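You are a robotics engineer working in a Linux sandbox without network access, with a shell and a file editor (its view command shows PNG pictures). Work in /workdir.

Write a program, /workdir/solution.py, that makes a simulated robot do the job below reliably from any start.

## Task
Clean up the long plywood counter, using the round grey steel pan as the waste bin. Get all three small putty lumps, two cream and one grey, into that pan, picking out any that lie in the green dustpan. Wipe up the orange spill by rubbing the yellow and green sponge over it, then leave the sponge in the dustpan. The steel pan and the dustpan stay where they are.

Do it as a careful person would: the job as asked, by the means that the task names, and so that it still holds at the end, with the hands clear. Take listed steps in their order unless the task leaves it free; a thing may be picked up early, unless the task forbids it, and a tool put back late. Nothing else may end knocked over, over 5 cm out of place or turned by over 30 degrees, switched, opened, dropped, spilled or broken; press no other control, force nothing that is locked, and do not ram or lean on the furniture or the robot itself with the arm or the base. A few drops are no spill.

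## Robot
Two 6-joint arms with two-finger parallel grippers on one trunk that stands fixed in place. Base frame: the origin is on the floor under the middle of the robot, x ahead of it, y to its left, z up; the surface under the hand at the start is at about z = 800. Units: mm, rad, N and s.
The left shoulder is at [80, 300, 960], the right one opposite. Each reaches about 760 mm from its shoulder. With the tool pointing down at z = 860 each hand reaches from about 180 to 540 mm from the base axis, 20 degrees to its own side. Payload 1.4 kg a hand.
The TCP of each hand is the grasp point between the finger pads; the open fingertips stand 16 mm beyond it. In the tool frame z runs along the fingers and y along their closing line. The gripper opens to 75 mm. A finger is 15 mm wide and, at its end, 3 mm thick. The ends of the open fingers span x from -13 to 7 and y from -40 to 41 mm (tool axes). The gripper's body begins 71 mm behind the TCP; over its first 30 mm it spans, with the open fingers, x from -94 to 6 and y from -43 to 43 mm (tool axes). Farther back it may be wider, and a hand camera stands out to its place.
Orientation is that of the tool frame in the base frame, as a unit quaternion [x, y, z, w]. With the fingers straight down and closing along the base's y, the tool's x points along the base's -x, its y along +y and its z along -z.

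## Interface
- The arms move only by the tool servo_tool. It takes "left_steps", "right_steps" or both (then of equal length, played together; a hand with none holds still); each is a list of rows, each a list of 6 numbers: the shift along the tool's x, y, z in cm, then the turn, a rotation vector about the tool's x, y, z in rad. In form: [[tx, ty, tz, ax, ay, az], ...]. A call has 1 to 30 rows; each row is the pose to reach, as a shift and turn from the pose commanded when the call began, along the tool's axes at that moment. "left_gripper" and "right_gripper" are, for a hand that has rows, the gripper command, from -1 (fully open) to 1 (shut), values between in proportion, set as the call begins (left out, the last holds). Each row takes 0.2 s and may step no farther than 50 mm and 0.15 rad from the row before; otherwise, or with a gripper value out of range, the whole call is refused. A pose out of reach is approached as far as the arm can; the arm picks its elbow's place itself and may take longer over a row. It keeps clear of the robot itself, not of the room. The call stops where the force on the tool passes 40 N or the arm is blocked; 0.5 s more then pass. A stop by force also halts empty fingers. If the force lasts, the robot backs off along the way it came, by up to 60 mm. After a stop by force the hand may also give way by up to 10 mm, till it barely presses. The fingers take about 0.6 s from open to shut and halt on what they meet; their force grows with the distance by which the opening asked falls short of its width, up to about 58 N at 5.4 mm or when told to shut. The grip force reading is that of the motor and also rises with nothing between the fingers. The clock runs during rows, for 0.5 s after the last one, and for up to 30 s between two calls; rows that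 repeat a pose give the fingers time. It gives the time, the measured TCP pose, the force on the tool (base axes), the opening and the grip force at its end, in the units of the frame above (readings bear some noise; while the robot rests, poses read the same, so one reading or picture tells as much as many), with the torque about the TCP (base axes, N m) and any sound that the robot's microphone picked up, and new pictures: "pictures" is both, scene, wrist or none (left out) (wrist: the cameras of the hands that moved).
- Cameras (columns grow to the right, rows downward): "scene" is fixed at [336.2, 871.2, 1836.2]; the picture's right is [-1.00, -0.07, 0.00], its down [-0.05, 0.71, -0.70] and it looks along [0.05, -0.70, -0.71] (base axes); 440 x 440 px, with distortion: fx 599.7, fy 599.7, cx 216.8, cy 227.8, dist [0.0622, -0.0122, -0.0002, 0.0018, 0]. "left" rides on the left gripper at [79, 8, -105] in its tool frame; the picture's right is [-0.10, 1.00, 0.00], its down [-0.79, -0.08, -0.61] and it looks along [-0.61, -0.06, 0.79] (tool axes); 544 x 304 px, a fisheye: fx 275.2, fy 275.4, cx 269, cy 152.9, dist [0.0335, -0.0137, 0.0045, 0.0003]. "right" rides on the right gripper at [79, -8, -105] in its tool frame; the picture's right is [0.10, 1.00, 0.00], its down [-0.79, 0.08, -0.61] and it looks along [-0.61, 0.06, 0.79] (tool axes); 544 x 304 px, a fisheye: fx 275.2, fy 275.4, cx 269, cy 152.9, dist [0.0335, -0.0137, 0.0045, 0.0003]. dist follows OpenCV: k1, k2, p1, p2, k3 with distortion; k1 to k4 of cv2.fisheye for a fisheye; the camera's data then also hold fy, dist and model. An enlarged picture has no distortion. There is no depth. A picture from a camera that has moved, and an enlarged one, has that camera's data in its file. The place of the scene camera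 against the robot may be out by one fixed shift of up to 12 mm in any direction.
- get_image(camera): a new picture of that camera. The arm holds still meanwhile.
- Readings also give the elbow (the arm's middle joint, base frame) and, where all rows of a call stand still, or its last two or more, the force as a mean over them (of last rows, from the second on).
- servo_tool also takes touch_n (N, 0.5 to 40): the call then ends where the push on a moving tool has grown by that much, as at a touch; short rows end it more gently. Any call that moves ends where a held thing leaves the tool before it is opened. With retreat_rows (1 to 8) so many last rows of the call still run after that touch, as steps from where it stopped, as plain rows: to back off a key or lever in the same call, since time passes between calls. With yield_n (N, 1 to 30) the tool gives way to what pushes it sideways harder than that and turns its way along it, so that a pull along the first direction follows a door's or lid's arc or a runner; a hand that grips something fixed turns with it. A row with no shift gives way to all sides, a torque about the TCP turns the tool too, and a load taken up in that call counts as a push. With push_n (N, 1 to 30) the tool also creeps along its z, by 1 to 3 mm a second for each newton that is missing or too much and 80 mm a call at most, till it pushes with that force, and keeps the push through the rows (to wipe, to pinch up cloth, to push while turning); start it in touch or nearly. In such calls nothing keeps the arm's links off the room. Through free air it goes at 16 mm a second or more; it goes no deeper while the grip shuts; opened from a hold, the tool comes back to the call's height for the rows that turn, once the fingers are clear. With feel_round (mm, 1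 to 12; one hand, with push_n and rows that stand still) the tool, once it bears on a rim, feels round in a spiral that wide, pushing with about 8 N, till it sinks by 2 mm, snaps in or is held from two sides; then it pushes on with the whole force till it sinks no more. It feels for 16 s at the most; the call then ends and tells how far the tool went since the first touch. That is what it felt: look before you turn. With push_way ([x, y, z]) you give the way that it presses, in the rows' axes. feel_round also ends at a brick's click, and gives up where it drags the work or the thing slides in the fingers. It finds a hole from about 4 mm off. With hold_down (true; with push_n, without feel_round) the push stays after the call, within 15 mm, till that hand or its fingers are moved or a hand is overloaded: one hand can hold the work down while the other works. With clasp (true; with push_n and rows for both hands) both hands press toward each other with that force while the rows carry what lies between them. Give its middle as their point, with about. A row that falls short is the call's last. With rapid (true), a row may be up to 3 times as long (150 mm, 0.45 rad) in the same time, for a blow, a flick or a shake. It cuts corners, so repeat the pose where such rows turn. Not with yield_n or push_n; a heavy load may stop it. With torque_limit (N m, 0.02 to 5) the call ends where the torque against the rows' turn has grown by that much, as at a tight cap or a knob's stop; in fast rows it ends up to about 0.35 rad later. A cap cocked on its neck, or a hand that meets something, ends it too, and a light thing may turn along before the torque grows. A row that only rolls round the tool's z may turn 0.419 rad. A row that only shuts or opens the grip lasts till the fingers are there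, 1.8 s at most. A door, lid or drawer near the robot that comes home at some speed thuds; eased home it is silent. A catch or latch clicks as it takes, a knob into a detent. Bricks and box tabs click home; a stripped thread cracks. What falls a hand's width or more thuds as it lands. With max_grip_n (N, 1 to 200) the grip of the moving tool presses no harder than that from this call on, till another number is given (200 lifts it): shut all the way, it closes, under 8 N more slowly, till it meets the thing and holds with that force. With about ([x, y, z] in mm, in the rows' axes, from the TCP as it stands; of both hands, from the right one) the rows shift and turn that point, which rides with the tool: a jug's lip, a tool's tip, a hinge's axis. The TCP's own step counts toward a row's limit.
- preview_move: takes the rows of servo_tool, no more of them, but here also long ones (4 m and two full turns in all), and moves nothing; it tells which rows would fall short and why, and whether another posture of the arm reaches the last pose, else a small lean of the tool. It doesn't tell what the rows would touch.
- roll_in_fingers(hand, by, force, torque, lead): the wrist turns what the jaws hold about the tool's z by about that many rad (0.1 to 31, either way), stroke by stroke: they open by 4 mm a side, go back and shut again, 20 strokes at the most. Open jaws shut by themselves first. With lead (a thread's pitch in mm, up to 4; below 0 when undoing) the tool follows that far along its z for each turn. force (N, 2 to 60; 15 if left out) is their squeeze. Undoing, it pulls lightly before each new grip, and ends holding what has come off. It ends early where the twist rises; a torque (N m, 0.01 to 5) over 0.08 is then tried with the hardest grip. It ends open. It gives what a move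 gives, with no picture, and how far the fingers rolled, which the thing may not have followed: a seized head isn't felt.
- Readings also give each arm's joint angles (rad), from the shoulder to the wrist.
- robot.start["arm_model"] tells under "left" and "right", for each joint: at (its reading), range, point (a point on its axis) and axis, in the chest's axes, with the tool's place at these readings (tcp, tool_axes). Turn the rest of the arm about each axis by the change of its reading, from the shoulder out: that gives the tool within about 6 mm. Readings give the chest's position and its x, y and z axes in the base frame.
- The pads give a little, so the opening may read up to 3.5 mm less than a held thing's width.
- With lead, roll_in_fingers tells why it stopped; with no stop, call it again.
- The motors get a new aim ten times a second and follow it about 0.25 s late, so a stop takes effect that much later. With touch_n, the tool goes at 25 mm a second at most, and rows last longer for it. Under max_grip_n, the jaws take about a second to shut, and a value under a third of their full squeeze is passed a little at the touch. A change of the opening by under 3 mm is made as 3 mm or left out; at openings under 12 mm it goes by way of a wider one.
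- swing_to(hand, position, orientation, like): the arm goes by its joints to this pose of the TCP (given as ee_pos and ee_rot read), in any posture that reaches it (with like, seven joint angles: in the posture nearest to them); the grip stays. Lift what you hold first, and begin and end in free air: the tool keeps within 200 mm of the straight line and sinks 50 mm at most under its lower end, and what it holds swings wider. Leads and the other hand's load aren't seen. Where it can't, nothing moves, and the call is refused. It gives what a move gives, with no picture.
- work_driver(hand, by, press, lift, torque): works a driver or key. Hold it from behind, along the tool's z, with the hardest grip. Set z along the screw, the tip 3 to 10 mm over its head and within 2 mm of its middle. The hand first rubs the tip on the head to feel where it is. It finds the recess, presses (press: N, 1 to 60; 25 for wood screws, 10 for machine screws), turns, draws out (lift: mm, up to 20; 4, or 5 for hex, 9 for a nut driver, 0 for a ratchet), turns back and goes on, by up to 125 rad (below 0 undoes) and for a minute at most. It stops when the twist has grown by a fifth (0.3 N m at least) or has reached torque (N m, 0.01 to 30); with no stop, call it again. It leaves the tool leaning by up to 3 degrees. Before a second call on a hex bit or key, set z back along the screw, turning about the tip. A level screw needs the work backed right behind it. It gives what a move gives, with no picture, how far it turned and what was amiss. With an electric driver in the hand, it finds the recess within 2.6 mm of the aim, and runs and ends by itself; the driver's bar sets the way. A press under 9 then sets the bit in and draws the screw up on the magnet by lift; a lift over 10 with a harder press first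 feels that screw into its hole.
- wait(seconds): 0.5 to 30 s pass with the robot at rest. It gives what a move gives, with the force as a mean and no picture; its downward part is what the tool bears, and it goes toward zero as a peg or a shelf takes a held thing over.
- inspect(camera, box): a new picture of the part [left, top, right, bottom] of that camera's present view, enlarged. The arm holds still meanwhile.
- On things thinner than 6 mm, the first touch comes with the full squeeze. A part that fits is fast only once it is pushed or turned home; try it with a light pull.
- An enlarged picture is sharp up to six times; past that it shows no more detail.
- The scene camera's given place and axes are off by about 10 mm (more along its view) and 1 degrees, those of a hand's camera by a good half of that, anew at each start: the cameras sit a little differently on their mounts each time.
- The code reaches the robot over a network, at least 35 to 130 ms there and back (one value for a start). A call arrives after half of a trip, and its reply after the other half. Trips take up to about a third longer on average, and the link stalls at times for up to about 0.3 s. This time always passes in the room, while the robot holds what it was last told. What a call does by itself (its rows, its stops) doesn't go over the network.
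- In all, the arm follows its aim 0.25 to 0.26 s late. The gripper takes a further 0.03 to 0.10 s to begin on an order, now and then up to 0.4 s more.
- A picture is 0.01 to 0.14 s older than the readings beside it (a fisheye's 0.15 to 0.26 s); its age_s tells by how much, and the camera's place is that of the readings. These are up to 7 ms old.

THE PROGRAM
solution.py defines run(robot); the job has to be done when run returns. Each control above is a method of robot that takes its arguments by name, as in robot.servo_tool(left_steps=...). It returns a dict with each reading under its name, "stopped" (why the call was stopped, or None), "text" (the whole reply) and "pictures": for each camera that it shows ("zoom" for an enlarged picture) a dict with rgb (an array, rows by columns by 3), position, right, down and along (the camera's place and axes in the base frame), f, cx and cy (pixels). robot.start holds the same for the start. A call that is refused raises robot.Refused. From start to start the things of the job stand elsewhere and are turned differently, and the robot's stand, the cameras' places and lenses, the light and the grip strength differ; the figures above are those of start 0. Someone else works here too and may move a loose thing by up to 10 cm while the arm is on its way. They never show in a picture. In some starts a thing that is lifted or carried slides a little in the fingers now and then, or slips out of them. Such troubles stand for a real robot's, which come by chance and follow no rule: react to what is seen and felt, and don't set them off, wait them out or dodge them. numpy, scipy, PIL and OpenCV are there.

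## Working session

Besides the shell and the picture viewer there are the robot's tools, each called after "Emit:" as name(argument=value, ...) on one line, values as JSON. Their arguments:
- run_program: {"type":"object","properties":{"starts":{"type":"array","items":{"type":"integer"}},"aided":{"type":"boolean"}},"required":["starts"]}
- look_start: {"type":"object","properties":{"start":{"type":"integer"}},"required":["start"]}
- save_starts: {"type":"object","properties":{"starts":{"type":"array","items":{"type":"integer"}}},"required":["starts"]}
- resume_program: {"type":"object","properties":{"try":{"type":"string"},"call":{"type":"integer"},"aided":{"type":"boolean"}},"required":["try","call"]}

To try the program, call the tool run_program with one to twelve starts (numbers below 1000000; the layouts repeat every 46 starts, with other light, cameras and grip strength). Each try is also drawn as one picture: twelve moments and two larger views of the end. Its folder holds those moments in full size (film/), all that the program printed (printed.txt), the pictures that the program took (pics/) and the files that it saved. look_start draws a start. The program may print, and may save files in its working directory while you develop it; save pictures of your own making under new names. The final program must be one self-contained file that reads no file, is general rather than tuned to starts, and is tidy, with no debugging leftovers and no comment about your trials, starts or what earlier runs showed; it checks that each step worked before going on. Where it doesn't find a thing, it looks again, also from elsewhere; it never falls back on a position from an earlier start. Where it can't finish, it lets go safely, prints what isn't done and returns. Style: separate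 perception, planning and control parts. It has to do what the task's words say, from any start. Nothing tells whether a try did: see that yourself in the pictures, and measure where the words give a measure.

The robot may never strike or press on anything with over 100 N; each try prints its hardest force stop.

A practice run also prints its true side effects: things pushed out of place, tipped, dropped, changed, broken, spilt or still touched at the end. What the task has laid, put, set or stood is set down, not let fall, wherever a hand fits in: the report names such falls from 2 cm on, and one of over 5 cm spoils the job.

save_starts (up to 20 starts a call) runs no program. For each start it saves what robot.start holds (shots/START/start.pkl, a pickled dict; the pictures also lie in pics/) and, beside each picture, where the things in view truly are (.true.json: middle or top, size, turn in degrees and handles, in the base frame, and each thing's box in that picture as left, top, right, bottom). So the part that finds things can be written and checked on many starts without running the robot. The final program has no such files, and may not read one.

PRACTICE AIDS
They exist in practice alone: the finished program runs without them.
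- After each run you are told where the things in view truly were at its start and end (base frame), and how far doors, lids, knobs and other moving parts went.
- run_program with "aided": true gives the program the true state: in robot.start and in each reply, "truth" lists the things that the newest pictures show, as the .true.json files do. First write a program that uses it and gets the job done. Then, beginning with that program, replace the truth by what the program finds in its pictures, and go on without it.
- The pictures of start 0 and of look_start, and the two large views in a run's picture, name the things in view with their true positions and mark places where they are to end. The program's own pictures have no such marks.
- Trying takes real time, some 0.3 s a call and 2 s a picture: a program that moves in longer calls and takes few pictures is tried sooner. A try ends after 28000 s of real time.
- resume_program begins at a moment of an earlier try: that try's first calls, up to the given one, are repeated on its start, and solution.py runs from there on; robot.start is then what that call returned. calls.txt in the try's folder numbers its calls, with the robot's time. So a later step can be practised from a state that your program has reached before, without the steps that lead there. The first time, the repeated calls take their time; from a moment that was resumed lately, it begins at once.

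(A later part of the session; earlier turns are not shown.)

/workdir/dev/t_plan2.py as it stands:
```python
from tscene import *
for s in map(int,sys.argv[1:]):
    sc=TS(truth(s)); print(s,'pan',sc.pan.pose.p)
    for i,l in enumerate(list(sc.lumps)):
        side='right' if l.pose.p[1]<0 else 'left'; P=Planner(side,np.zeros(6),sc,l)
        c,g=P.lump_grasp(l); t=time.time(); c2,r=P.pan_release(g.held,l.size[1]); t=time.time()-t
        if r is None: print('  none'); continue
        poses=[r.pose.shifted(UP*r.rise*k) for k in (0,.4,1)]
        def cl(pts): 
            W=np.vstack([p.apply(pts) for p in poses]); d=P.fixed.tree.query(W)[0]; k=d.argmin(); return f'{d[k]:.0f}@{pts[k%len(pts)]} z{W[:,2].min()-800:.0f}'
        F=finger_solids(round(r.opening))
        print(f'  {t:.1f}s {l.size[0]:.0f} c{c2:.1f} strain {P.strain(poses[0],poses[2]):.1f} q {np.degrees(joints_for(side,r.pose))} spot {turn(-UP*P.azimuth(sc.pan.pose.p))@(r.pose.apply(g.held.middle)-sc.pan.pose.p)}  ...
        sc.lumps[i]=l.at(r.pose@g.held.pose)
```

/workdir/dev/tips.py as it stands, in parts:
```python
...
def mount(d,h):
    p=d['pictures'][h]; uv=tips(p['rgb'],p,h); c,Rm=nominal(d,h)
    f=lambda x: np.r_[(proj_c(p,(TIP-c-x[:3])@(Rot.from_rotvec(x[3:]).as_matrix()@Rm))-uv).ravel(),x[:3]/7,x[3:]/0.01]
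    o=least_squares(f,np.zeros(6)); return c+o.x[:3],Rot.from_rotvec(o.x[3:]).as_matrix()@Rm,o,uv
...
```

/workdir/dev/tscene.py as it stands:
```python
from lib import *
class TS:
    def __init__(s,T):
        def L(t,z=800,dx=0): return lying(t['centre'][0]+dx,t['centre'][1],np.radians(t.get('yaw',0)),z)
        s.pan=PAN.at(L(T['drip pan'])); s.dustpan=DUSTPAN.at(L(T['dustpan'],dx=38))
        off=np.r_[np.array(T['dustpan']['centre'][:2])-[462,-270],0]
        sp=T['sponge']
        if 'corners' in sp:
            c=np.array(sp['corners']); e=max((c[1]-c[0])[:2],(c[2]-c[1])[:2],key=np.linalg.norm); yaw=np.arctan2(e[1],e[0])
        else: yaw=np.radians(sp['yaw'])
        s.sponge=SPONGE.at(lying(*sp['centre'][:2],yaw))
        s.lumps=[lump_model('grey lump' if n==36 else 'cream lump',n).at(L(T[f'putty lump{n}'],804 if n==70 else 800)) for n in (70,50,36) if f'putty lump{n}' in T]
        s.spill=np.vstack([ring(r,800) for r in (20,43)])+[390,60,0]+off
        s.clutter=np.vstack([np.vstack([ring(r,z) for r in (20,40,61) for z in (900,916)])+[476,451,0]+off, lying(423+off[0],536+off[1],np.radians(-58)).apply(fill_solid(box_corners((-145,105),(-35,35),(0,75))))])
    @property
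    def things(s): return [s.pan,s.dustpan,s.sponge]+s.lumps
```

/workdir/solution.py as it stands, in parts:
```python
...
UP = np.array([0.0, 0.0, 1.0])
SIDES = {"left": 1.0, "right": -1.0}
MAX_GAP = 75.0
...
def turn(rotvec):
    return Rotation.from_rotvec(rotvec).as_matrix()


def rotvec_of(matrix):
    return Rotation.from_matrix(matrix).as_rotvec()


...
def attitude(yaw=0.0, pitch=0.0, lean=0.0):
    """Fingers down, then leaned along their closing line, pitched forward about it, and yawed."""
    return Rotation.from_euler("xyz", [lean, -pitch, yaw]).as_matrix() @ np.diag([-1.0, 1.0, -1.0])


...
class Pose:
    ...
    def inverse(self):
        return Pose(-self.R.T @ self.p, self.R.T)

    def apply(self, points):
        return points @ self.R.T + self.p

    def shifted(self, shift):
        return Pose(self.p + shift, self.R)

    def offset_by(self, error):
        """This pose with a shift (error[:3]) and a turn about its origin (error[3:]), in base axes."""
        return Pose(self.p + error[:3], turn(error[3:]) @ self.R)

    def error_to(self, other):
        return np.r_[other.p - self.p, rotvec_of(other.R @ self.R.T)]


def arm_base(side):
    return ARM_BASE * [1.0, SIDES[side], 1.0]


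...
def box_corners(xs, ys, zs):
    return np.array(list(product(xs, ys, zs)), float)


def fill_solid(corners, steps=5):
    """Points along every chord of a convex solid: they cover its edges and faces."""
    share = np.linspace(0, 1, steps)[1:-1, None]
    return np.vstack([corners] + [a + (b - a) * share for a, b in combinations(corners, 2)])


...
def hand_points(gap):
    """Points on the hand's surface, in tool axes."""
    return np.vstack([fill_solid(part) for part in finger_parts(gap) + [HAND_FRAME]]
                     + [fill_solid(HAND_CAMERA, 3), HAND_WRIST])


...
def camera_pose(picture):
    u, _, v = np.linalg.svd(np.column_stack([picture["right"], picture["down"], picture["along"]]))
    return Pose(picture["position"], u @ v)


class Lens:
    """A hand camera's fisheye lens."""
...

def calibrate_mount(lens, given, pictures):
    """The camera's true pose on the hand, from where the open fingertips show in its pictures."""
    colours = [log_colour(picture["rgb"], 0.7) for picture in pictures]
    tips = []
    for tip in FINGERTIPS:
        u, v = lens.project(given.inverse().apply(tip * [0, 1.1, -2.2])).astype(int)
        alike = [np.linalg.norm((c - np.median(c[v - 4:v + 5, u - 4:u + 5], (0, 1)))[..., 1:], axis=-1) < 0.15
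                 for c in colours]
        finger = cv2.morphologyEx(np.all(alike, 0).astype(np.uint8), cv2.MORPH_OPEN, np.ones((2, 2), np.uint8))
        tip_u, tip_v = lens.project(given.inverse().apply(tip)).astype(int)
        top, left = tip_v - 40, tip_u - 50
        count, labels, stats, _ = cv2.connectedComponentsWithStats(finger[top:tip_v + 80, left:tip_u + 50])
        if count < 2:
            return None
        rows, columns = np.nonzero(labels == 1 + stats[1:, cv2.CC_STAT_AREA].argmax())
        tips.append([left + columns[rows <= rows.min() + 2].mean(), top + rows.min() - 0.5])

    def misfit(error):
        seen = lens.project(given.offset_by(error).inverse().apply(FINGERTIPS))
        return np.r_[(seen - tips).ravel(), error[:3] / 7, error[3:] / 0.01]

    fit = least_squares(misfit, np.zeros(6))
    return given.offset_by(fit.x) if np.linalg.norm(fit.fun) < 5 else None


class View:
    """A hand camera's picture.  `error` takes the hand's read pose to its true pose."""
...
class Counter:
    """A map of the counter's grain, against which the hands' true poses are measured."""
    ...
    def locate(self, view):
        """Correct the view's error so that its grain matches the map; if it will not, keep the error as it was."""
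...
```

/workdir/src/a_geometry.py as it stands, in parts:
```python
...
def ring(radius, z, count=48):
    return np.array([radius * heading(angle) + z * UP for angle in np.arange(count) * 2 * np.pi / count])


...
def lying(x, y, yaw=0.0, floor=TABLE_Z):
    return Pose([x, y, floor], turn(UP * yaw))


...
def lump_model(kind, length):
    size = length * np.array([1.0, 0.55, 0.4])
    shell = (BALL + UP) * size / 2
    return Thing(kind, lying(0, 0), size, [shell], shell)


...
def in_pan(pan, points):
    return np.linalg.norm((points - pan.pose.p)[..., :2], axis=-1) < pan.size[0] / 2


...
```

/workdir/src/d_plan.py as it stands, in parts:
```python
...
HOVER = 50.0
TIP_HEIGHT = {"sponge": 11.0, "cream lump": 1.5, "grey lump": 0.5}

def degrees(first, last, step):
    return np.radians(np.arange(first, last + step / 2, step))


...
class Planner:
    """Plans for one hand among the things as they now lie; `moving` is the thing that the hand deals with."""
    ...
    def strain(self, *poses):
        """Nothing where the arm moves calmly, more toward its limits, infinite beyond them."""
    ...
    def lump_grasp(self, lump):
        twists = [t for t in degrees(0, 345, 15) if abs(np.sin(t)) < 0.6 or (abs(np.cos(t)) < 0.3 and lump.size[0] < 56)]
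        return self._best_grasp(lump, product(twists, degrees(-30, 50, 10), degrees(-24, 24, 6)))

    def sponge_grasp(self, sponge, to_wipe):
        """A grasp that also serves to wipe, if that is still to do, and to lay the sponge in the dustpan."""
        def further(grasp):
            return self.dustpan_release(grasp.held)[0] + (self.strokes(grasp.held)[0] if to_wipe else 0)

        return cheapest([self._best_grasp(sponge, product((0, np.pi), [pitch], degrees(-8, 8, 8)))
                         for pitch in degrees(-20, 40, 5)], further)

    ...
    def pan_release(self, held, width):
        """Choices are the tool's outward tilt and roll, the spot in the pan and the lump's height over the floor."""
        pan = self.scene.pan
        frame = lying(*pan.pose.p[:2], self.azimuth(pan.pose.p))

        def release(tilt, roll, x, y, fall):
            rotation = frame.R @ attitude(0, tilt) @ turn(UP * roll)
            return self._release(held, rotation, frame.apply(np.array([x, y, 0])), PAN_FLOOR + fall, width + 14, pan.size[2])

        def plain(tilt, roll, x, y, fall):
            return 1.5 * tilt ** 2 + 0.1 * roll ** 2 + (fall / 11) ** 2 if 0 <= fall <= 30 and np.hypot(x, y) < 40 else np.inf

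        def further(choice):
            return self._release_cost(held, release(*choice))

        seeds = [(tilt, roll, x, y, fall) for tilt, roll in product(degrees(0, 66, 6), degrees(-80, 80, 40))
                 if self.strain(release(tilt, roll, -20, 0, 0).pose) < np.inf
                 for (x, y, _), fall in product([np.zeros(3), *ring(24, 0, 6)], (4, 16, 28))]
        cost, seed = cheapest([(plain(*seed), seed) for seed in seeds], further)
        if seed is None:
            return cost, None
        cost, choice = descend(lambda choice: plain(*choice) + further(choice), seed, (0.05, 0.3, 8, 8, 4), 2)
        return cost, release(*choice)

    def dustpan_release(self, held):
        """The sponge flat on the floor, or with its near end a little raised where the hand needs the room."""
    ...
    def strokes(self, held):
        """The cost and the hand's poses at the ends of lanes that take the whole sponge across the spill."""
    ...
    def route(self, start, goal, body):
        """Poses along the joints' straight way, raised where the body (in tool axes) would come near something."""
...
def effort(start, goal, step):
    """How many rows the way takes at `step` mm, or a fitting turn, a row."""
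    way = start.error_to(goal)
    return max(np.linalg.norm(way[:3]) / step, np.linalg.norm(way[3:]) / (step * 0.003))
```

```bash
cd /workdir; python3 - <<'E'
s=open('src/d_plan.py').read()
s=s.replace('''        """Choices are the tool's outward tilt and roll, the spot in the pan and the lump's height over the floor."""''','''        """Choices are the tool's outward tilt, its slew and roll, the spot in the pan and the height over its floor."""''')
s=s.replace('''def release(tilt, roll, x, y, fall):
            rotation = frame.R @ attitude(0, tilt) @ turn(UP * roll)''','''def release(tilt, slew, roll, x, y, fall):
            rotation = frame.R @ attitude(slew, tilt) @ turn(UP * roll)''')
s=s.replace('''        def plain(tilt, roll, x, y, fall):
            return 1.5 * tilt ** 2 + 0.1 * roll ** 2 + (fall / 11) ** 2 if 0 <= fall <= 30 and np.hypot(x, y) < 40 else np.inf
''','''        def plain(tilt, slew, roll, x, y, fall):
            allowed = 0 <= fall <= 30 and np.hypot(x, y) < 40
            return 1.5 * tilt ** 2 + slew ** 2 + 0.1 * roll ** 2 + (fall / 11) ** 2 if allowed else np.inf
''')
s=s.replace('''        seeds = [(tilt, roll, x, y, fall) for tilt, roll in product(degrees(0, 66, 6), degrees(-80, 80, 40))
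                 if self.strain(release(tilt, roll, -20, 0, 0).pose) < np.inf
''','''        angles = product(degrees(0, 65, 5), degrees(-18, 18, 18), degrees(-70, 70, 35))
        seeds = [(*angle, x, y, fall) for angle in angles if self.strain(release(*angle, -20, 0, 0).pose) < 6
''').replace("seed, (0.05, 0.3, 8, 8, 4), 2)","seed, (0.05, 0.15, 0.3, 8, 8, 4), 2)")
open('src/d_plan.py','w').write(s)
E
python3 dev/t_plan2.py 34 32
cat > src/e_control.py <<'E'


# =====================================================================================
# Control: one arm with its gripper and camera
# =====================================================================================

LOOKING_GAP = 4.0


class Trouble(Exception):
    """A step did not work as planned."""


def timed(poses, step):
    """Rows along a chain of poses that start and end softly, at most about `step` mm apart."""
    along = np.r_[0, np.cumsum([effort(a, b, step) + 1e-9 for a, b in zip(poses, poses[1:])])]
    count = int(along[-1] * np.pi / 2) + 2
    rows = []
    for distance in along[-1] * (1 - np.cos(np.pi * np.arange(1, count + 1) / count)) / 2:
        i = min(np.searchsorted(along, distance), len(poses) - 1)
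        share = (distance - along[i - 1]) / (along[i] - along[i - 1])
        rows.append(poses[i - 1].offset_by(poses[i - 1].error_to(poses[i]) * share))
    return rows


class Hand:
    """Poses are true ones; `read` is what the motors tell and `aim` is what they were last told."""

    def __init__(self, robot, side):
        self.robot, self.side, self.reading = robot, side, robot.start
        self.aim, self.error, self.held = self.read, np.zeros(6), None
        picture = robot.start["pictures"][side]
        self.lens = Lens(picture)
        self.mount = self.given_mount = self.read.inverse() @ camera_pose(picture)

    @property
    def read(self):
        rotation = Rotation.from_quat(self.reading[f"{self.side}_ee_rot"])
        return Pose(self.reading[f"{self.side}_ee_pos"], rotation.as_matrix())

    @property
    def pose(self):
        return self.read.offset_by(self.error)

    @property
    def aimed_pose(self):
        return self.aim.offset_by(self.error)

    @property
    def gap(self):
        return self.reading[f"{self.side}_finger_gap"]

    def _play(self, aims, gap=None, **options):
        if gap is not None:
            options[f"{self.side}_gripper"] = float(1 - 2 * min(gap, MAX_GAP) / MAX_GAP)
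        for first in range(0, len(aims), 30):
            steps = [self.aim.inverse() @ aim for aim in aims[first:first + 30]]
            options[f"{self.side}_steps"] = [np.r_[step.p / 10, rotvec_of(step.R)].tolist() for step in steps]
            self.reading = self.robot.servo_tool(**options)
            self.aim = self.aim @ steps[-1]
            stopped = self.reading["stopped"] or ("out of reach" in self.reading["text"] and "out of reach")
            if stopped:
                self.aim = self.read
                raise Trouble(f"the {self.side} arm stopped: {stopped}")

    def follow(self, poses, step=30.0, gap=None):
        self._play(timed([self.aim] + [pose.offset_by(-self.error) for pose in poses], step), gap)

    def nudge(self, way, step=12.0):
        self._play(timed([self.aim, self.aim.offset_by(way)], step))

    def settle(self, goal, tolerance=1.5, tries=4):
        """Work off what the soft joints leave between the hand and the goal."""
        for _ in range(tries):
            miss = self.pose.error_to(goal)
            if np.linalg.norm(miss[:3]) < tolerance:
                break
            self.nudge(miss)

    def squeeze(self, force):
        self._play([self.aim], 0, max_grip_n=force)

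    def open(self, gap):
        self.held = None
        self._play([self.aim] * 3, gap)

    def picture(self):
        self.reading = self.robot.wait(seconds=0.5)
        return self.robot.get_image(camera=self.side)["pictures"][self.side]

    def view(self, picture):
        read = camera_pose(picture) @ self.given_mount.inverse()
        load = [self.held.points] if self.held else []
        return View(self.side, picture["rgb"], self.lens, self.mount, read, self.error, self.gap, load)
E
cat > src/f_job.py <<'E'


# =====================================================================================
# The job
# =====================================================================================

# Where the left hand looks from, as (x, y, z, yaw, pitch); the right hand's places are their mirror images.
VIEWPOINTS = [(270, 330, 1000, 0, -4), (460, 360, 990, 0, 14), (460, 260, 990, -65, 5),
              (460, 120, 990, -15, 18), (390, 150, 1000, 55, 0), (270, 130, 1000, 0, -4)]
REST = (270, 380, 1000, 0, 0)
GRIP_FORCE = {"sponge": 16.0, "cream lump": 22.0, "grey lump": 22.0}


def station(side, x, y, z, yaw, pitch):
    return Pose([x, y * SIDES[side], z], attitude(np.radians(yaw) * SIDES[side], np.radians(pitch)))


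class Job:
    def __init__(self, robot):
        self.robot = robot
        self.hands = {side: Hand(robot, side) for side in SIDES}
        self.counter, self.scene = None, Scene()
        self.located = []

    # ---- moving and looking

    def planner(self, hand, moving=None):
        return Planner(hand.side, hand.error, self.scene, moving)

    def go(self, hand, goal, gap=None, moving=None):
        """Travel to the goal, over whatever is in the way."""
        body = np.vstack([hand_points(max(hand.gap, gap or 0))] + ([hand.held.points] if hand.held else []))
        hand.follow(self.planner(hand, moving).route(hand.aimed_pose, goal, body), gap=gap)
        self.check_hold(hand)

    def rest(self, hand):
        self.go(hand, station(hand.side, *REST))

    def look(self, hand):
        view = hand.view(hand.picture())
        if self.counter:
            self.counter.locate(view)
            hand.error = view.error.copy()
        return view

    def tour(self, hand):
        views = []
        for viewpoint in VIEWPOINTS:
            self.go(hand, station(hand.side, *viewpoint), gap=LOOKING_GAP)
            views.append(self.look(hand))
        self.rest(hand)
        return views

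    def first_survey(self):
        views = []
        for hand in self.hands.values():
            hand.follow([hand.pose.shifted(UP * 100)])
            picture = hand.picture()
            pictures = [self.robot.start["pictures"][hand.side], picture]
            hand.mount = calibrate_mount(hand.lens, hand.given_mount, pictures) or hand.mount
            views.append(hand.view(picture))
        for hand in self.hands.values():
            views += self.tour(hand)
        self.counter = Counter(views)
        for view in views:
            self.hands[view.side].error = view.error.copy()
        self.scene.update(views, self.counter)

    def survey(self):
        self.scene.update([view for hand in self.hands.values() for view in self.tour(hand)], self.counter)

    # ---- taking and letting go

    def check_hold(self, hand):
        if hand.held and hand.gap < 0.3 * hand.held.size[1]:
            kind, hand.held = hand.held.kind, None
            raise Trouble(f"the {kind} is not in the fingers")

    def refind(self, hand, thing):
        """Look at the thing again and note where it is now; tells whether it has moved."""
        seen = self.scene.find_again(thing, [self.look(hand)])
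        if seen is None:
            raise Trouble(f"the {thing.kind} is not where it was")
        moved = np.linalg.norm(seen.pose.p - thing.pose.p) > 10 or abs(np.sin(seen.yaw - thing.yaw)) > 0.35
        thing.pose = seen.pose
        return moved

    def pick(self, hand, thing, plan):
        for _ in range(4):
            _, grasp = plan(self.planner(hand, thing))
            if grasp is None:
                raise Trouble(f"there is no way to take the {thing.kind}")
            self.go(hand, grasp.pose.shifted(UP * HOVER), gap=grasp.opening)
            if self.refind(hand, thing):
                continue
            above = (thing.pose @ grasp.held.pose.inverse()).shifted(UP * (thing.size[2] + 7 - TIP_HEIGHT[thing.kind]))
            hand.settle(above, 2.0)
            if not self.refind(hand, thing):
                break
        else:
            raise Trouble(f"the {thing.kind} does not stay in one place")
        goal = thing.pose @ grasp.held.pose.inverse()
        hand.settle(goal, tries=3)
        hand.squeeze(GRIP_FORCE[thing.kind])
        hand.held = thing.at(hand.pose.inverse() @ thing.pose)
        self.scene.take(thing)
        hand.follow([goal.shifted(UP * 35)], step=15)
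        self.check_hold(hand)

    def put(self, hand, container, plan):
        """Set the held thing down in the container; gives the thing as it was let go."""
        moved = True
        for _ in range(4):
            _, release = plan(self.planner(hand))
            if release is None:
                raise Trouble(f"there is no way into the {container.kind}")
            above = release.pose.shifted(UP * release.rise)
            if not moved:
                break
            self.go(hand, above.shifted(UP * 10))
            moved = self.refind(hand, container)
        else:
            raise Trouble(f"the {container.kind} does not stay in one place")
        for share in (1.0, 0.5):
            hand.settle(release.pose.shifted(UP * release.rise * share), 2.5, 3)
        self.look(hand)
        hand.settle(release.pose, 2.0, 3)
        self.check_hold(hand)
        placed = hand.held.at(hand.pose @ hand.held.pose)
        hand.open(release.opening)
        hand.nudge(np.r_[UP * (release.rise + 20), 0, 0, 0])
        return placed

    # ---- the steps

    def bin_lump(self, lump):
        side = min(SIDES, key=lambda side: np.linalg.norm(lump.pose.p - arm_base(side)))
        hand = self.hands[side]
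        for other in self.hands.values():
            if other is not hand:
                self.rest(other)
        self.pick(hand, lump, lambda planner: planner.lump_grasp(lump))
        self.scene.binned.append(self.put(hand, self.scene.pan, lambda planner: planner.pan_release(hand.held, hand.gap)))

    def rub(self, hand, depth):
        _, lanes = self.planner(hand).strokes(hand.held)
        if lanes is None:
            raise Trouble("there is no way to the spill")
        self.go(hand, lanes[0][0].shifted(UP * 30))
        self.look(hand)
        for start, end in lanes:
            start, end = (pose.shifted(-UP * depth) for pose in (start, end))
            hand.follow([start], step=12)
            for _ in range(2):
                hand.follow([end, start, end, start], step=25)
                self.check_hold(hand)
        hand.follow([lanes[-1][0].shifted(UP * 40)], step=15)

    def do(self):
        self.first_survey()
        for lump in list(self.scene.lumps):
            self.bin_lump(lump)
        left, hand = self.hands["left"], self.hands["right"]
        self.rest(left)
        self.survey()
        sponge = self.scene.sponge
        self.pick(hand, sponge, lambda planner: planner.sponge_grasp(sponge, True))
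        self.rub(hand, 11)
        self.go(hand, Pose([400, -250, 930], hand.pose.R))
        for viewpoint in VIEWPOINTS[2], VIEWPOINTS[5]:
            self.go(left, station("left", *viewpoint))
            self.look(left)
        self.rest(left)
        self.put(hand, self.scene.dustpan, lambda planner: planner.dustpan_release(hand.held))
        for viewpoint in VIEWPOINTS[1], VIEWPOINTS[0]:
            self.go(hand, station("right", *viewpoint), gap=LOOKING_GAP)
            self.look(hand)
        self.rest(hand)


def run(robot):
    try:
        Job(robot).do()
    except Trouble as trouble:
        print("Not done:", trouble)
E
cat > dev/truthscene.py <<'E'

TRUTH={}
def _note(r):
    for t in r.get('truth',[]):
        k=t['name']
        if k=='putty lump': k+=str(min((36,50,70),key=lambda n:abs(n-max(t['size']))))
        TRUTH[k]=t
def _thing(k):
    t=TRUTH[k]; c=t['centre']
    if k=='sponge':
        q=np.array(t['corners']); e=max((q[1]-q[0])[:2],(q[2]-q[1])[:2],key=np.linalg.norm); return SPONGE.at(lying(c[0],c[1],np.arctan2(e[1],e[0])))
    y=np.radians(t.get('yaw',0))
    if k=='drip pan': return PAN.at(lying(c[0],c[1]))
    if k=='dustpan': return DUSTPAN.at(lying(c[0],c[1],y)@Pose([38,0,0],np.eye(3)))
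    n=int(k[-2:]); return lump_model('grey lump' if n==36 else 'cream lump',n).at(lying(c[0],c[1],y,t['foot_top_z'][0]))
class Scene:
    def __init__(s): s.pan=s.dustpan=s.sponge=None; s.lumps=[]; s.binned=[]; s.clutter=np.zeros((0,3))
    @property
    def things(s): return [t for t in [s.pan,s.dustpan,s.sponge]+s.lumps+s.binned if t]
    def update(s,views,counter):
        s.pan,s.dustpan,s.sponge=map(_thing,('drip pan','dustpan','sponge'))
        s.lumps=[l for l in (_thing(f'putty lump{n}') for n in (70,50,36)) if not in_pan(s.pan,l.pose.p)]
        off=np.r_[np.array(TRUTH['dustpan']['centre'][:2])-[462,-270],0]
        s.spill=np.vstack([ring(r,800) for r in (20,43)])+[390,60,0]+off
        s.clutter=np.vstack([np.vstack([ring(r,z) for r in (20,40,61) for z in (900,916)])+[476,451,0]+off, lying(423+off[0],536+off[1],np.radians(-58)).apply(fill_solid(box_corners((-145,105),(-35,35),(0,75))))])
    def take(s,t):
        s.lumps=[l for l in s.lumps if l is not t]
        if t is s.sponge: s.sponge=None
    def find_again(s,t,views):
        n=_thing({'pan':'drip pan','sponge':'sponge','dustpan':'dustpan'}.get(t.kind) or f'putty lump{t.size[0]:.0f}')
        if np.cos(n.yaw-t.yaw)<0: n.pose=n.pose@Pose([0,0,0],turn(UP*np.pi))
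        return n
E
cat > dev/logtail.py <<'E'

import pickle as _pickle, sys as _sys
np.set_printoptions(precision=1,suppress=True,linewidth=200)
_TXT=[]; _VIEWS=[]
def _say(*a): _TXT.append(' '.join(map(str,a)))
class _Logged:
    def __init__(s,r):
        s.r=r; s.start=r.start; s.Refused=r.Refused; s.log=[('start',{},r.start)]
        if '_note' in globals(): _note(r.start)
    def __getattr__(s,name):
        f=getattr(s.r,name)
        def g(**k):
            r=f(**k); s.log.append((name,k,r))
            if '_note' in globals(): _note(r)
            if r.get('stopped'): _say('STOP',r['stopped'])
            if 'sound' in r.get('text','') : _say('SOUND',[l for l in r['text'].split('\n') if 'sound' in l])
            return r
        return g
def _wrap(cls,name,after):
    f=getattr(cls,name)
    def g(s,*a,**k):
        n=len(s.robot.log); r=None
        try: r=f(s,*a,**k); return r
        finally: after(s,a,r,len(s.robot.log)-n)
    setattr(cls,name,g)
def _st(h): return f"#{len(h.robot.log)-1} t{h.reading['t']:.0f} {h.side[0]} {h.pose.p} lag {h.aim.p-h.read.p} q3 {h.reading[h.side+'_joint angles'][3]:.2f} gap {h.gap}"
_wrap(Hand,'settle',lambda h,a,r,n:_say('  settle',n,_st(h),'miss',h.pose.error_to(a[0])[:3]))
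_wrap(Hand,'follow',lambda h,a,r,n:_say('follow',_st(h),'miss',h.pose.error_to(a[0][-1])[:3]))
_wrap(Hand,'squeeze',lambda h,a,r,n:_say('SQUEEZE',_st(h),h.reading[h.side+'_gripper_force']))
_wrap(Hand,'open',lambda h,a,r,n:_say('OPEN',_st(h)))
_wrap(Hand,'view',lambda h,a,r,n:_VIEWS.append((len(h.robot.log)-1,r,h.gap,h.held and (h.held.kind,h.held.points))))
_wrap(Job,'look',lambda j,a,r,n:r and j.counter and _say(f'  look #{len(j.robot.log)-1} {r.match:.2f}',r.error[:3],np.degrees(r.error[3:])))
_view0=View.__init__
def _slim(): return [dict(call=n,side=v.side,read=(v.read.p,v.read.R),mount=(v.mount.p,v.mount.R),error=v.error,gap=g,held=held) for n,v,g,held in _VIEWS if v]
_run=run
def run(robot):
    r=_Logged(robot)
    try: _run(r)
    finally:
        _pickle.dump(r.log,open('log.pkl','wb')); _pickle.dump(_slim(),open('views.pkl','wb')); open('trace.txt','w').write('\n'.join(_TXT)+'\n')
E
cat > dev/build.sh <<'E'
#!/bin/bash
cd /workdir
case $1 in
 truth) cat src/*.py dev/truthscene.py dev/logtail.py > solution.py;;
 log) cat src/*.py dev/logtail.py > solution.py;;
 final) cat src/*.py > solution.py;;
esac
python3 -m py_compile solution.py && wc -l solution.py
E
chmod +x dev/build.sh; dev/build.sh truth
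```

```text
34 pan [699.   3. 800.]
  2.0s 70 c16.4 strain 2.6 q [ 28.3  69.9  41.8   9.6 -10.6  41.4] spot [ 6.  32.8 57.9] blade 9@[  7.  -47.3 -47.8] z35 carr 14@[  8. -52. -62.] z62 lump 9@ frame 21@[ 11. -52. -70.] z64 cam 21@[ 81.3 -22.  -96. ] z26 wr 72@[   2.  -46. -130.] z104
  2.1s 50 c13.4 strain 1.8 q [-24.   66.9  46.1  11.4  -4.3   2.9] spot [-12.   -0.   44.7] blade 14@[  7.  -37.5 -33.6] z36 carr 30@[  8.  21. -62.] z79 lump 31 frame 34@[ 11.    7.4 -70. ] z81 cam 41@[ 70. -22. -96.] z19 wr 86@[  16.1  -24.9 -130. ] z107
  2.1s 36 c13.8 strain 1.3 q [-24.9  65.4  48.5  11.1  -0.    0. ] spot [-16.    0.   42.8] blade 14@[  7.   31.2 -26.5] z37 carr 32@[  8. -17. -62.] z81 lump 34 frame 37@[ 11.   -7.4 -70. ] z83 cam 37@[ 70. -22. -96.] z22 wr 86@[  16.1  -24.9 -130. ] z109
32 pan [702.  11. 800.]
  1.1s 70 c11.0 strain 0.7 q [ 21.7  64.4  52.    4.1  19.3 -11. ] spot [-22.    0.   60.4] blade 16@[  7.   35.5 -12.4] z50 carr 40@[  8. -26. -62.] z86 lump 21 frame 44@[ 11.   -7.4 -70. ] z87 cam 18@[ 92.7  22.  -96. ] z18 wr 81@[  16.1   24.9 -130. ] z107
  1.9s 50 c13.9 strain 2.3 q [-24.3  68.1  43.8  12.3   0.   -0. ] spot [-8.   0.  42.8] blade 16@[  7.   37.5 -33.6] z36 carr 28@[  8. -21. -62.] z79 lump 34 frame 32@[ 11.   -7.4 -70. ] z81 cam 60@[  28.     8.8 -104.4] z19 wr 86@[  21.    0. -130.] z106
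  1.9s 36 c13.3 strain 1.9 q [-23.6  67.   45.5  12.5  -2.3   1.6] spot [-12.    2.   44.7] blade 15@[  7.   33.5 -33.6] z36 carr 30@[  8. -17. -62.] z80 lump 40 frame 35@[ 11.   -7.4 -70. ] z82 cam 65@[  28.    -8.8 -104.4] z21 wr 90@[  21.    0. -130.] z108
1055 solution.py
```

Emit:
run_program(starts=[0,43], aided=true)

```text
start 0: the program ran to its end; ended at 217 s after 114 calls; force stops 0; side effects: putty lump is still touched; sponge was laid on the spill, not wiped over it; picture: runs/010_start0/film.png
truly, at the start (base frame, mm): putty lump middle [550.0, -270.0, 818.0], turned -90.0 degrees; drip pan middle [617.0, 20.0, 825.0], turned 158.0 degrees; putty lump middle [484.0, 295.0, 810.0], turned 60.0 degrees; putty lump middle [394.0, 182.0, 807.0], turned -145.0 degrees; sponge middle [397.0, -42.0, 816.0]; dustpan middle [512.0, -270.0, 832.0], turned 0.0 degrees; disc sander switch middle [476.0, 530.0, 871.0], slid to -0.0 (shut 0.0, open 12.0); disc sander middle [473.0, 536.0, 856.0], turned -58.0 degrees; masonry bit middle [770.0, 199.0, 805.0], turned -82.0 degrees
truly, at the end (base frame, mm): putty lump middle [650.0, 24.0, 818.0], turned 48.0 degrees; drip pan middle [621.0, 20.0, 825.0], turned 158.0 degrees; putty lump middle [562.0, 109.0, 892.0], turned -169.0 degrees; sponge middle [397.0, -42.0, 816.0]; dustpan middle [512.0, -270.0, 832.0], turned 0.0 degrees; masonry bit middle [770.0, 199.0, 805.0], turned -82.0 degrees; disc sander switch middle [476.0, 530.0, 871.0], slid to -0.0 (shut 0.0, open 12.0); disc sander middle [473.0, 536.0, 856.0], turned -58.0 degrees
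truly, parts that move: disc sander switch slides from 0 (shut) to 12 (open) mm: -0 at the start, -0 to -0 on the way, -0 at the end
Not done: the left arm stopped: out of reach

start 43: the program ran to its end; ended at 213 s after 121 calls; force stops 0; side effects: putty lump is still touched; sponge was laid on the spill, not wiped over it; picture: runs/010_start43/film.png
truly, at the start (base frame, mm): putty lump middle [550.0, -270.0, 818.0], turned -90.0 degrees; drip pan middle [700.0, 9.0, 825.0], turned 164.0 degrees; putty lump middle [653.0, 161.0, 810.0], turned -60.0 degrees; putty lump middle [579.0, 161.0, 807.0], turned 68.0 degrees; sponge middle [457.0, -57.0, 816.0]; dustpan middle [512.0, -270.0, 832.0], turned 0.0 degrees; disc sander switch middle [476.0, 530.0, 871.0], slid to -0.0 (shut 0.0, open 12.0); disc sander middle [473.0, 536.0, 856.0], turned -58.0 degrees; masonry bit middle [770.0, 199.0, 805.0], turned -82.0 degrees
truly, at the end (base frame, mm): putty lump middle [712.0, 7.0, 818.0], turned -32.0 degrees; drip pan middle [700.0, 9.0, 825.0], turned 164.0 degrees; putty lump middle [670.0, -2.0, 816.0], turned -46.0 degrees; putty lump middle [699.0, 11.0, 893.0], turned 70.0 degrees; sponge middle [457.0, -57.0, 816.0]; dustpan middle [512.0, -270.0, 832.0], turned 0.0 degrees; masonry bit middle [770.0, 199.0, 805.0], turned -82.0 degrees
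truly, parts that move: disc sander switch slides from 0 (shut) to 12 (open) mm: -0 at the start, -0 to -0 on the way, -0 at the end
Not done: the left arm stopped: out of reach
```

```bash
cd /workdir; wc -l src/*; tail -n +28 runs/010_start0/trace.txt; echo; tail -n +28 runs/010_start43/trace.txt; python3 - <<'E'
import pickle
for s in (0,43):
    L=pickle.load(open(f'runs/010_start{s}/log.pkl','rb')); print(L[-1][2]['text'][:900]); print(len(L[-1][1]['left_steps']))
E
```

```text
  235 src/a_geometry.py
  253 src/b_vision.py
  216 src/d_plan.py
   94 src/e_control.py
  185 src/f_job.py
  983 total
  settle 1 #65 t124 r [612.5  19.1 873.5] lag [1.4 2.1 0.1] q3 0.93 gap 36.6 miss [-0.6 -1.5  0.9]
  look #67 0.38 [-6.5  5.6  1.9] [ 3.6 -3.6  1.8]
  settle 2 #69 t128 r [612.5  17.4 846.2] lag [ 2.6 -1.8 -2.5] q3 0.99 gap 36.6 miss [-0.6  0.2  0.2]
OPEN #70 t130 r [611.6  15.6 844. ] lag [ 3.5 -0.  -0.3] q3 0.99 gap 50.7
follow #73 t140 r [ 272.7 -379.3  999.9] lag [-2.7 -0.7  0.1] q3 1.71 gap 50.7 miss [-2.7 -0.7  0.1]
follow #74 t145 l [479.9 293.  870.7] lag [ 2.7 -0.4 -1.7] q3 1.52 gap 53.4 miss [ 2.7 -0.4 -1.7]
  look #76 0.89 [-0.7 -0.1  3.5] [-1.2 -0.6  0.5]
  settle 2 #78 t149 l [482.1 292.6 842.7] lag [-1.6  0.3 -4. ] q3 1.58 gap 53.4 miss [0.5 0.  1.8]
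  look #80 0.88 [-0.5 -0.2  3.5] [-1.2 -0.5  0.6]
  settle 3 #83 t154 l [483.6 293.  820.2] lag [-4.8 -1.1 -8.6] q3 1.61 gap 53.4 miss [-0.9 -0.3 -1.3]
SQUEEZE #84 t157 l [480.8 293.7 819.9] lag [-2.  -1.8 -8.3] q3 1.62 gap 26.4 17.6
follow #85 t159 l [479.3 294.1 844.4] lag [ 3.4 -1.4  9.5] q3 1.56 gap 26.4 miss [ 3.4 -1.4  9.5]
follow #86 t169 l [618.6  21.7 904.1] lag [-0.4 -2.   0.3] q3 0.91 gap 26.4 miss [-0.4 -2.   0.3]
  look #88 0.31 [-0.5 -0.2  3.5] [-1.2 -0.5  0.6]
  settle 2 #90 t176 l [617.6  18.2 894. ] lag [-0.9 -0.2 -6.1] q3 0.94 gap 26.4 miss [0.6 1.5 0.4]
  settle 1 #91 t177 l [617.1  18.7 865.5] lag [ 0.2  0.8 -7.7] q3 1.01 gap 26.4 miss [ 1.1  1.  -1.6]
  look #93 0.50 [-4.1  1.9  2.7] [-0.5 -0.6 -0.1]
  settle 3 #96 t183 l [624.8  16.2 845.6] lag [-15.8   7.9 -42.7] q3 1.02 gap 26.4 miss [ -6.6   3.4 -12.2]
OPEN #97 t185 l [625.3  13.5 845.7] lag [-16.3  10.6 -42.8] q3 1.01 gap 40.5
follow #99 t189 r [ 271.6 -379.5  999.7] lag [-1.6 -0.5  0.3] q3 1.71 gap 50.7 miss [-1.6 -0.5  0.3]
follow #100 t195 l [395.7 181.4 862.8] lag [-1.7  0.6  3.7] q3 1.62 gap 45.6 miss [-1.7  0.6  3.7]
  look #102 0.91 [ 1.  -0.3  3.3] [-1.  -0.   0.4]
  settle 4 #106 t201 l [395.6 182.1 839.7] lag [-0.2  0.4 -2.8] q3 1.72 gap 45.6 miss [-1.6 -0.1 -2.3]
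  look #108 0.92 [1.7 0.5 3.8] [-1.1  0.2  0.5]
  settle 3 #111 t206 l [396.3 182.  819. ] lag [ -7.5   0.8 -10.6] q3 1.76 gap 45.6 miss [-2.3  0.  -2.5]
SQUEEZE #112 t209 l [392.5 185.2 818.7] lag [ -3.7  -2.4 -10.3] q3 1.77 gap 18.6 17.6
follow #113 t210 l [394.  184.  854.3] lag [ 4.7 -2.2 16.2] q3 1.69 gap 18.6 miss [ 0.  -2.  -2.8]
follow #114 t217 l [560.8 108.7 904.7] lag [0. 0. 0.] q3 0.29 gap 18.0 miss [ 49.7 -85.5   0.4]

  settle 2 #66 t124 r [678.2  -1.2 879.7] lag [ 2.   0.1 -0.6] q3 0.83 gap 37.1 miss [ 0.6 -1.6  0.3]
  look #68 0.33 [1.7 1.3 2.2] [-0.6  0.5 -0.5]
  settle 3 #71 t129 r [679.7  -2.4 853.9] lag [ 1.9 -0.   2.4] q3 0.87 gap 37.1 miss [-0.9 -0.4  2.1]
OPEN #72 t131 r [679.8  -2.3 853.8] lag [ 1.8 -0.1  2.5] q3 0.87 gap 51.1
follow #75 t142 r [ 273.1 -379.1  998.9] lag [-3.1 -0.9  1.1] q3 1.78 gap 51.1 miss [-3.1 -0.9  1.1]
follow #76 t148 l [648.6 166.8 873.1] lag [ 0.5 -2.3 -2.4] q3 0.94 gap 53.9 miss [ 0.5 -2.3 -2.4]
  look #78 0.71 [-3.6  6.5  2.4] [-0.7 -1.1 -1.5]
  settle 1 #79 t151 l [649.1 165.  847.5] lag [ 0.4 -2.7 -3.9] q3 0.94 gap 53.9 miss [-0.1 -0.4 -1.3]
  look #81 0.71 [-3.6  7.8  1.8] [-1.1 -1.4 -1.6]
  settle 3 #84 t156 l [650.7 163.6 822.8] lag [ -4.8   1.9 -13.1] q3 0.96 gap 53.9 miss [-1.7  0.9 -2.2]
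SQUEEZE #85 t159 l [650.7 163.  820.8] lag [ -4.8   2.5 -11.1] q3 0.97 gap 24.8 19.5
follow #86 t160 l [644.2 164.7 839.5] lag [ 4.8 -0.2 16.1] q3 0.91 gap 24.8 miss [ 4.8 -0.2 16.1]
follow #87 t165 l [672.7  24.3 908.6] lag [ 0.8 -2.  -4.2] q3 0.65 gap 24.8 miss [ 0.8 -2.  -4.2]
  look #89 0.27 [-3.6  7.8  1.8] [-1.1 -1.4 -1.6]
  settle 2 #91 t170 l [674.1  21.7 895.5] lag [-0.7 -2.  -8.5] q3 0.69 gap 24.8 miss [-0.6  0.6 -1.1]
  settle 3 #94 t173 l [672.1  23.  866.9] lag [-0.2 -0.2  5. ] q3 0.75 gap 24.8 miss [ 1.4 -0.7  7.5]
  look #96 0.60 [-7.7  8.2 -0.2] [-0.8 -2.2 -1.7]
  settle 3 #99 t178 l [674.5  22.2 852. ] lag [-1.4  0.6 -5.5] q3 0.66 gap 24.8 miss [-1.   0.1  2.5]
OPEN #100 t180 l [674.6  22.2 850.6] lag [-1.5  0.6 -4.1] q3 0.67 gap 38.8
follow #102 t184 r [ 271.9 -379.2  999.1] lag [-1.9 -0.8  0.9] q3 1.78 gap 51.1 miss [-1.9 -0.8  0.9]
follow #103 t187 l [576.8 160.9 859.1] lag [-1.5  1.6  8.7] q3 1.05 gap 61.9 miss [-1.5  1.6  8.7]
  look #105 0.70 [-3.4  2.4  0.8] [-0.5 -0.6 -1.8]
  settle 2 #107 t191 l [574.4 163.  840.1] lag [1.9 0.6 5.1] q3 1.27 gap 61.9 miss [ 0.9 -0.5 -1.3]
  look #109 0.70 [-3.5  1.8  0.9] [-0.2 -0.6 -1.5]
  settle 3 #112 t196 l [574.4 162.9 818.6] lag [ -0.7  -0.5 -12.1] q3 1.29 gap 61.9 miss [ 0.9 -0.4 -0.8]
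SQUEEZE #113 t199 l [578.7 162.7 818.4] lag [ -5.   -0.3 -11.9] q3 1.28 gap 34.6 19.1
follow #114 t200 l [573.3 164.  844.9] lag [ 2.8 -1.5  8.1] q3 1.22 gap 34.3 miss [ 2.  -1.5  7.9]
follow #115 t205 l [678.4  12.7 886.3] lag [ 4.  -9.2 20.8] q3 0.51 gap 34.3 miss [ 3.4  3.8 14.2]
  look #117 0.26 [-3.5  1.8  0.9] [-0.2 -0.6 -1.5]
  settle 2 #119 t211 l [679.6  17.2 890.4] lag [ 3.4 -4.5 14.6] q3 0.68 gap 34.3 miss [ 2.2 -0.7  0.1]
  settle 2 #121 t213 l [691.7   9.  907.9] lag [0. 0. 0.] q3 0.32 gap 34.3 miss [ -9.9   7.5 -37.4]
t: 217.1
left_ee_pos: [559.1, 108.2, 900.9]
left_ee_rot: [-0.053, 0.988, -0.055, 0.136]
left_contact_force: [1.8, -1.1, -1.7]
left_moment: [-0.02, 0.06, 0.03]
left_finger_gap: 18.0
left_gripper_force: 17.1
left_joint angles: [0.332, 1.183, 0.0, 0.295, 1.37, 1.571, 0.438]
left_elbow: [310.0, 214.0, 1060.0]
left hand out of reach, approached as far as the arm can: row 14 (row 14: the arm can't take that pose from this posture; short by 24.0 mm and 0.087 rad)
right_ee_pos: [277.8, -385.3, 998.0]
right_ee_rot: [0.015, 0.999, -0.031, -0.03]
right_contact_force: [1.3, -0.5, 0.3]
right_moment: [0.04, -0.02, -0.03]
right_finger_gap: 50.7
right_gripper_force: 0.0
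right_joint angles: [-0.274, 0.052, 0.0, 1.714, 1.419, 1.646, -0.243]
right_elbow: [91.9, -309.1, 1224.0]
left joints allow a turn about the tool's z of: [0.0, -0.175]
chest position: [0.2, -0.0, 959.9]
chest axes: [[1.0, 0.0, 0.0], [0.0
27
t: 213.3
left_ee_pos: [695.2, 7.2, 907.0]
left_ee_rot: [0.158, 0.865, -0.088, 0.467]
left_contact_force: [-3.7, 2.0, 0.8]
left_moment: [-0.06, -0.08, -0.03]
left_finger_gap: 34.3
left_gripper_force: 20.5
left_joint angles: [0.445, 1.307, 0.0, 0.319, 0.525, 1.637, 0.049]
left_elbow: [308.1, 182.0, 1028.9]
left hand out of reach, approached as far as the arm can: row 3 (row 3: the arm is stretched; short by 13.0 mm and 0.0 rad)
right_ee_pos: [269.7, -381.0, 996.9]
right_ee_rot: [-0.003, 1.0, 0.005, 0.005]
right_contact_force: [1.1, 0.8, -0.7]
right_moment: [-0.01, -0.02, -0.04]
right_finger_gap: 51.1
right_gripper_force: 0.1
right_joint angles: [-0.316, -0.026, 0.0, 1.784, 1.379, 1.557, -0.321]
right_elbow: [72.1, -304.1, 1224.1]
left joints allow a turn about the tool's z of: [2.094, -0.349]
chest position: [0.1, -0.1, 960.1]
chest axes: [[1.0, 0.0, 0.0], [0.0, 1.0, 0.0], [0.0, 0.0, 1.0]]
3
```

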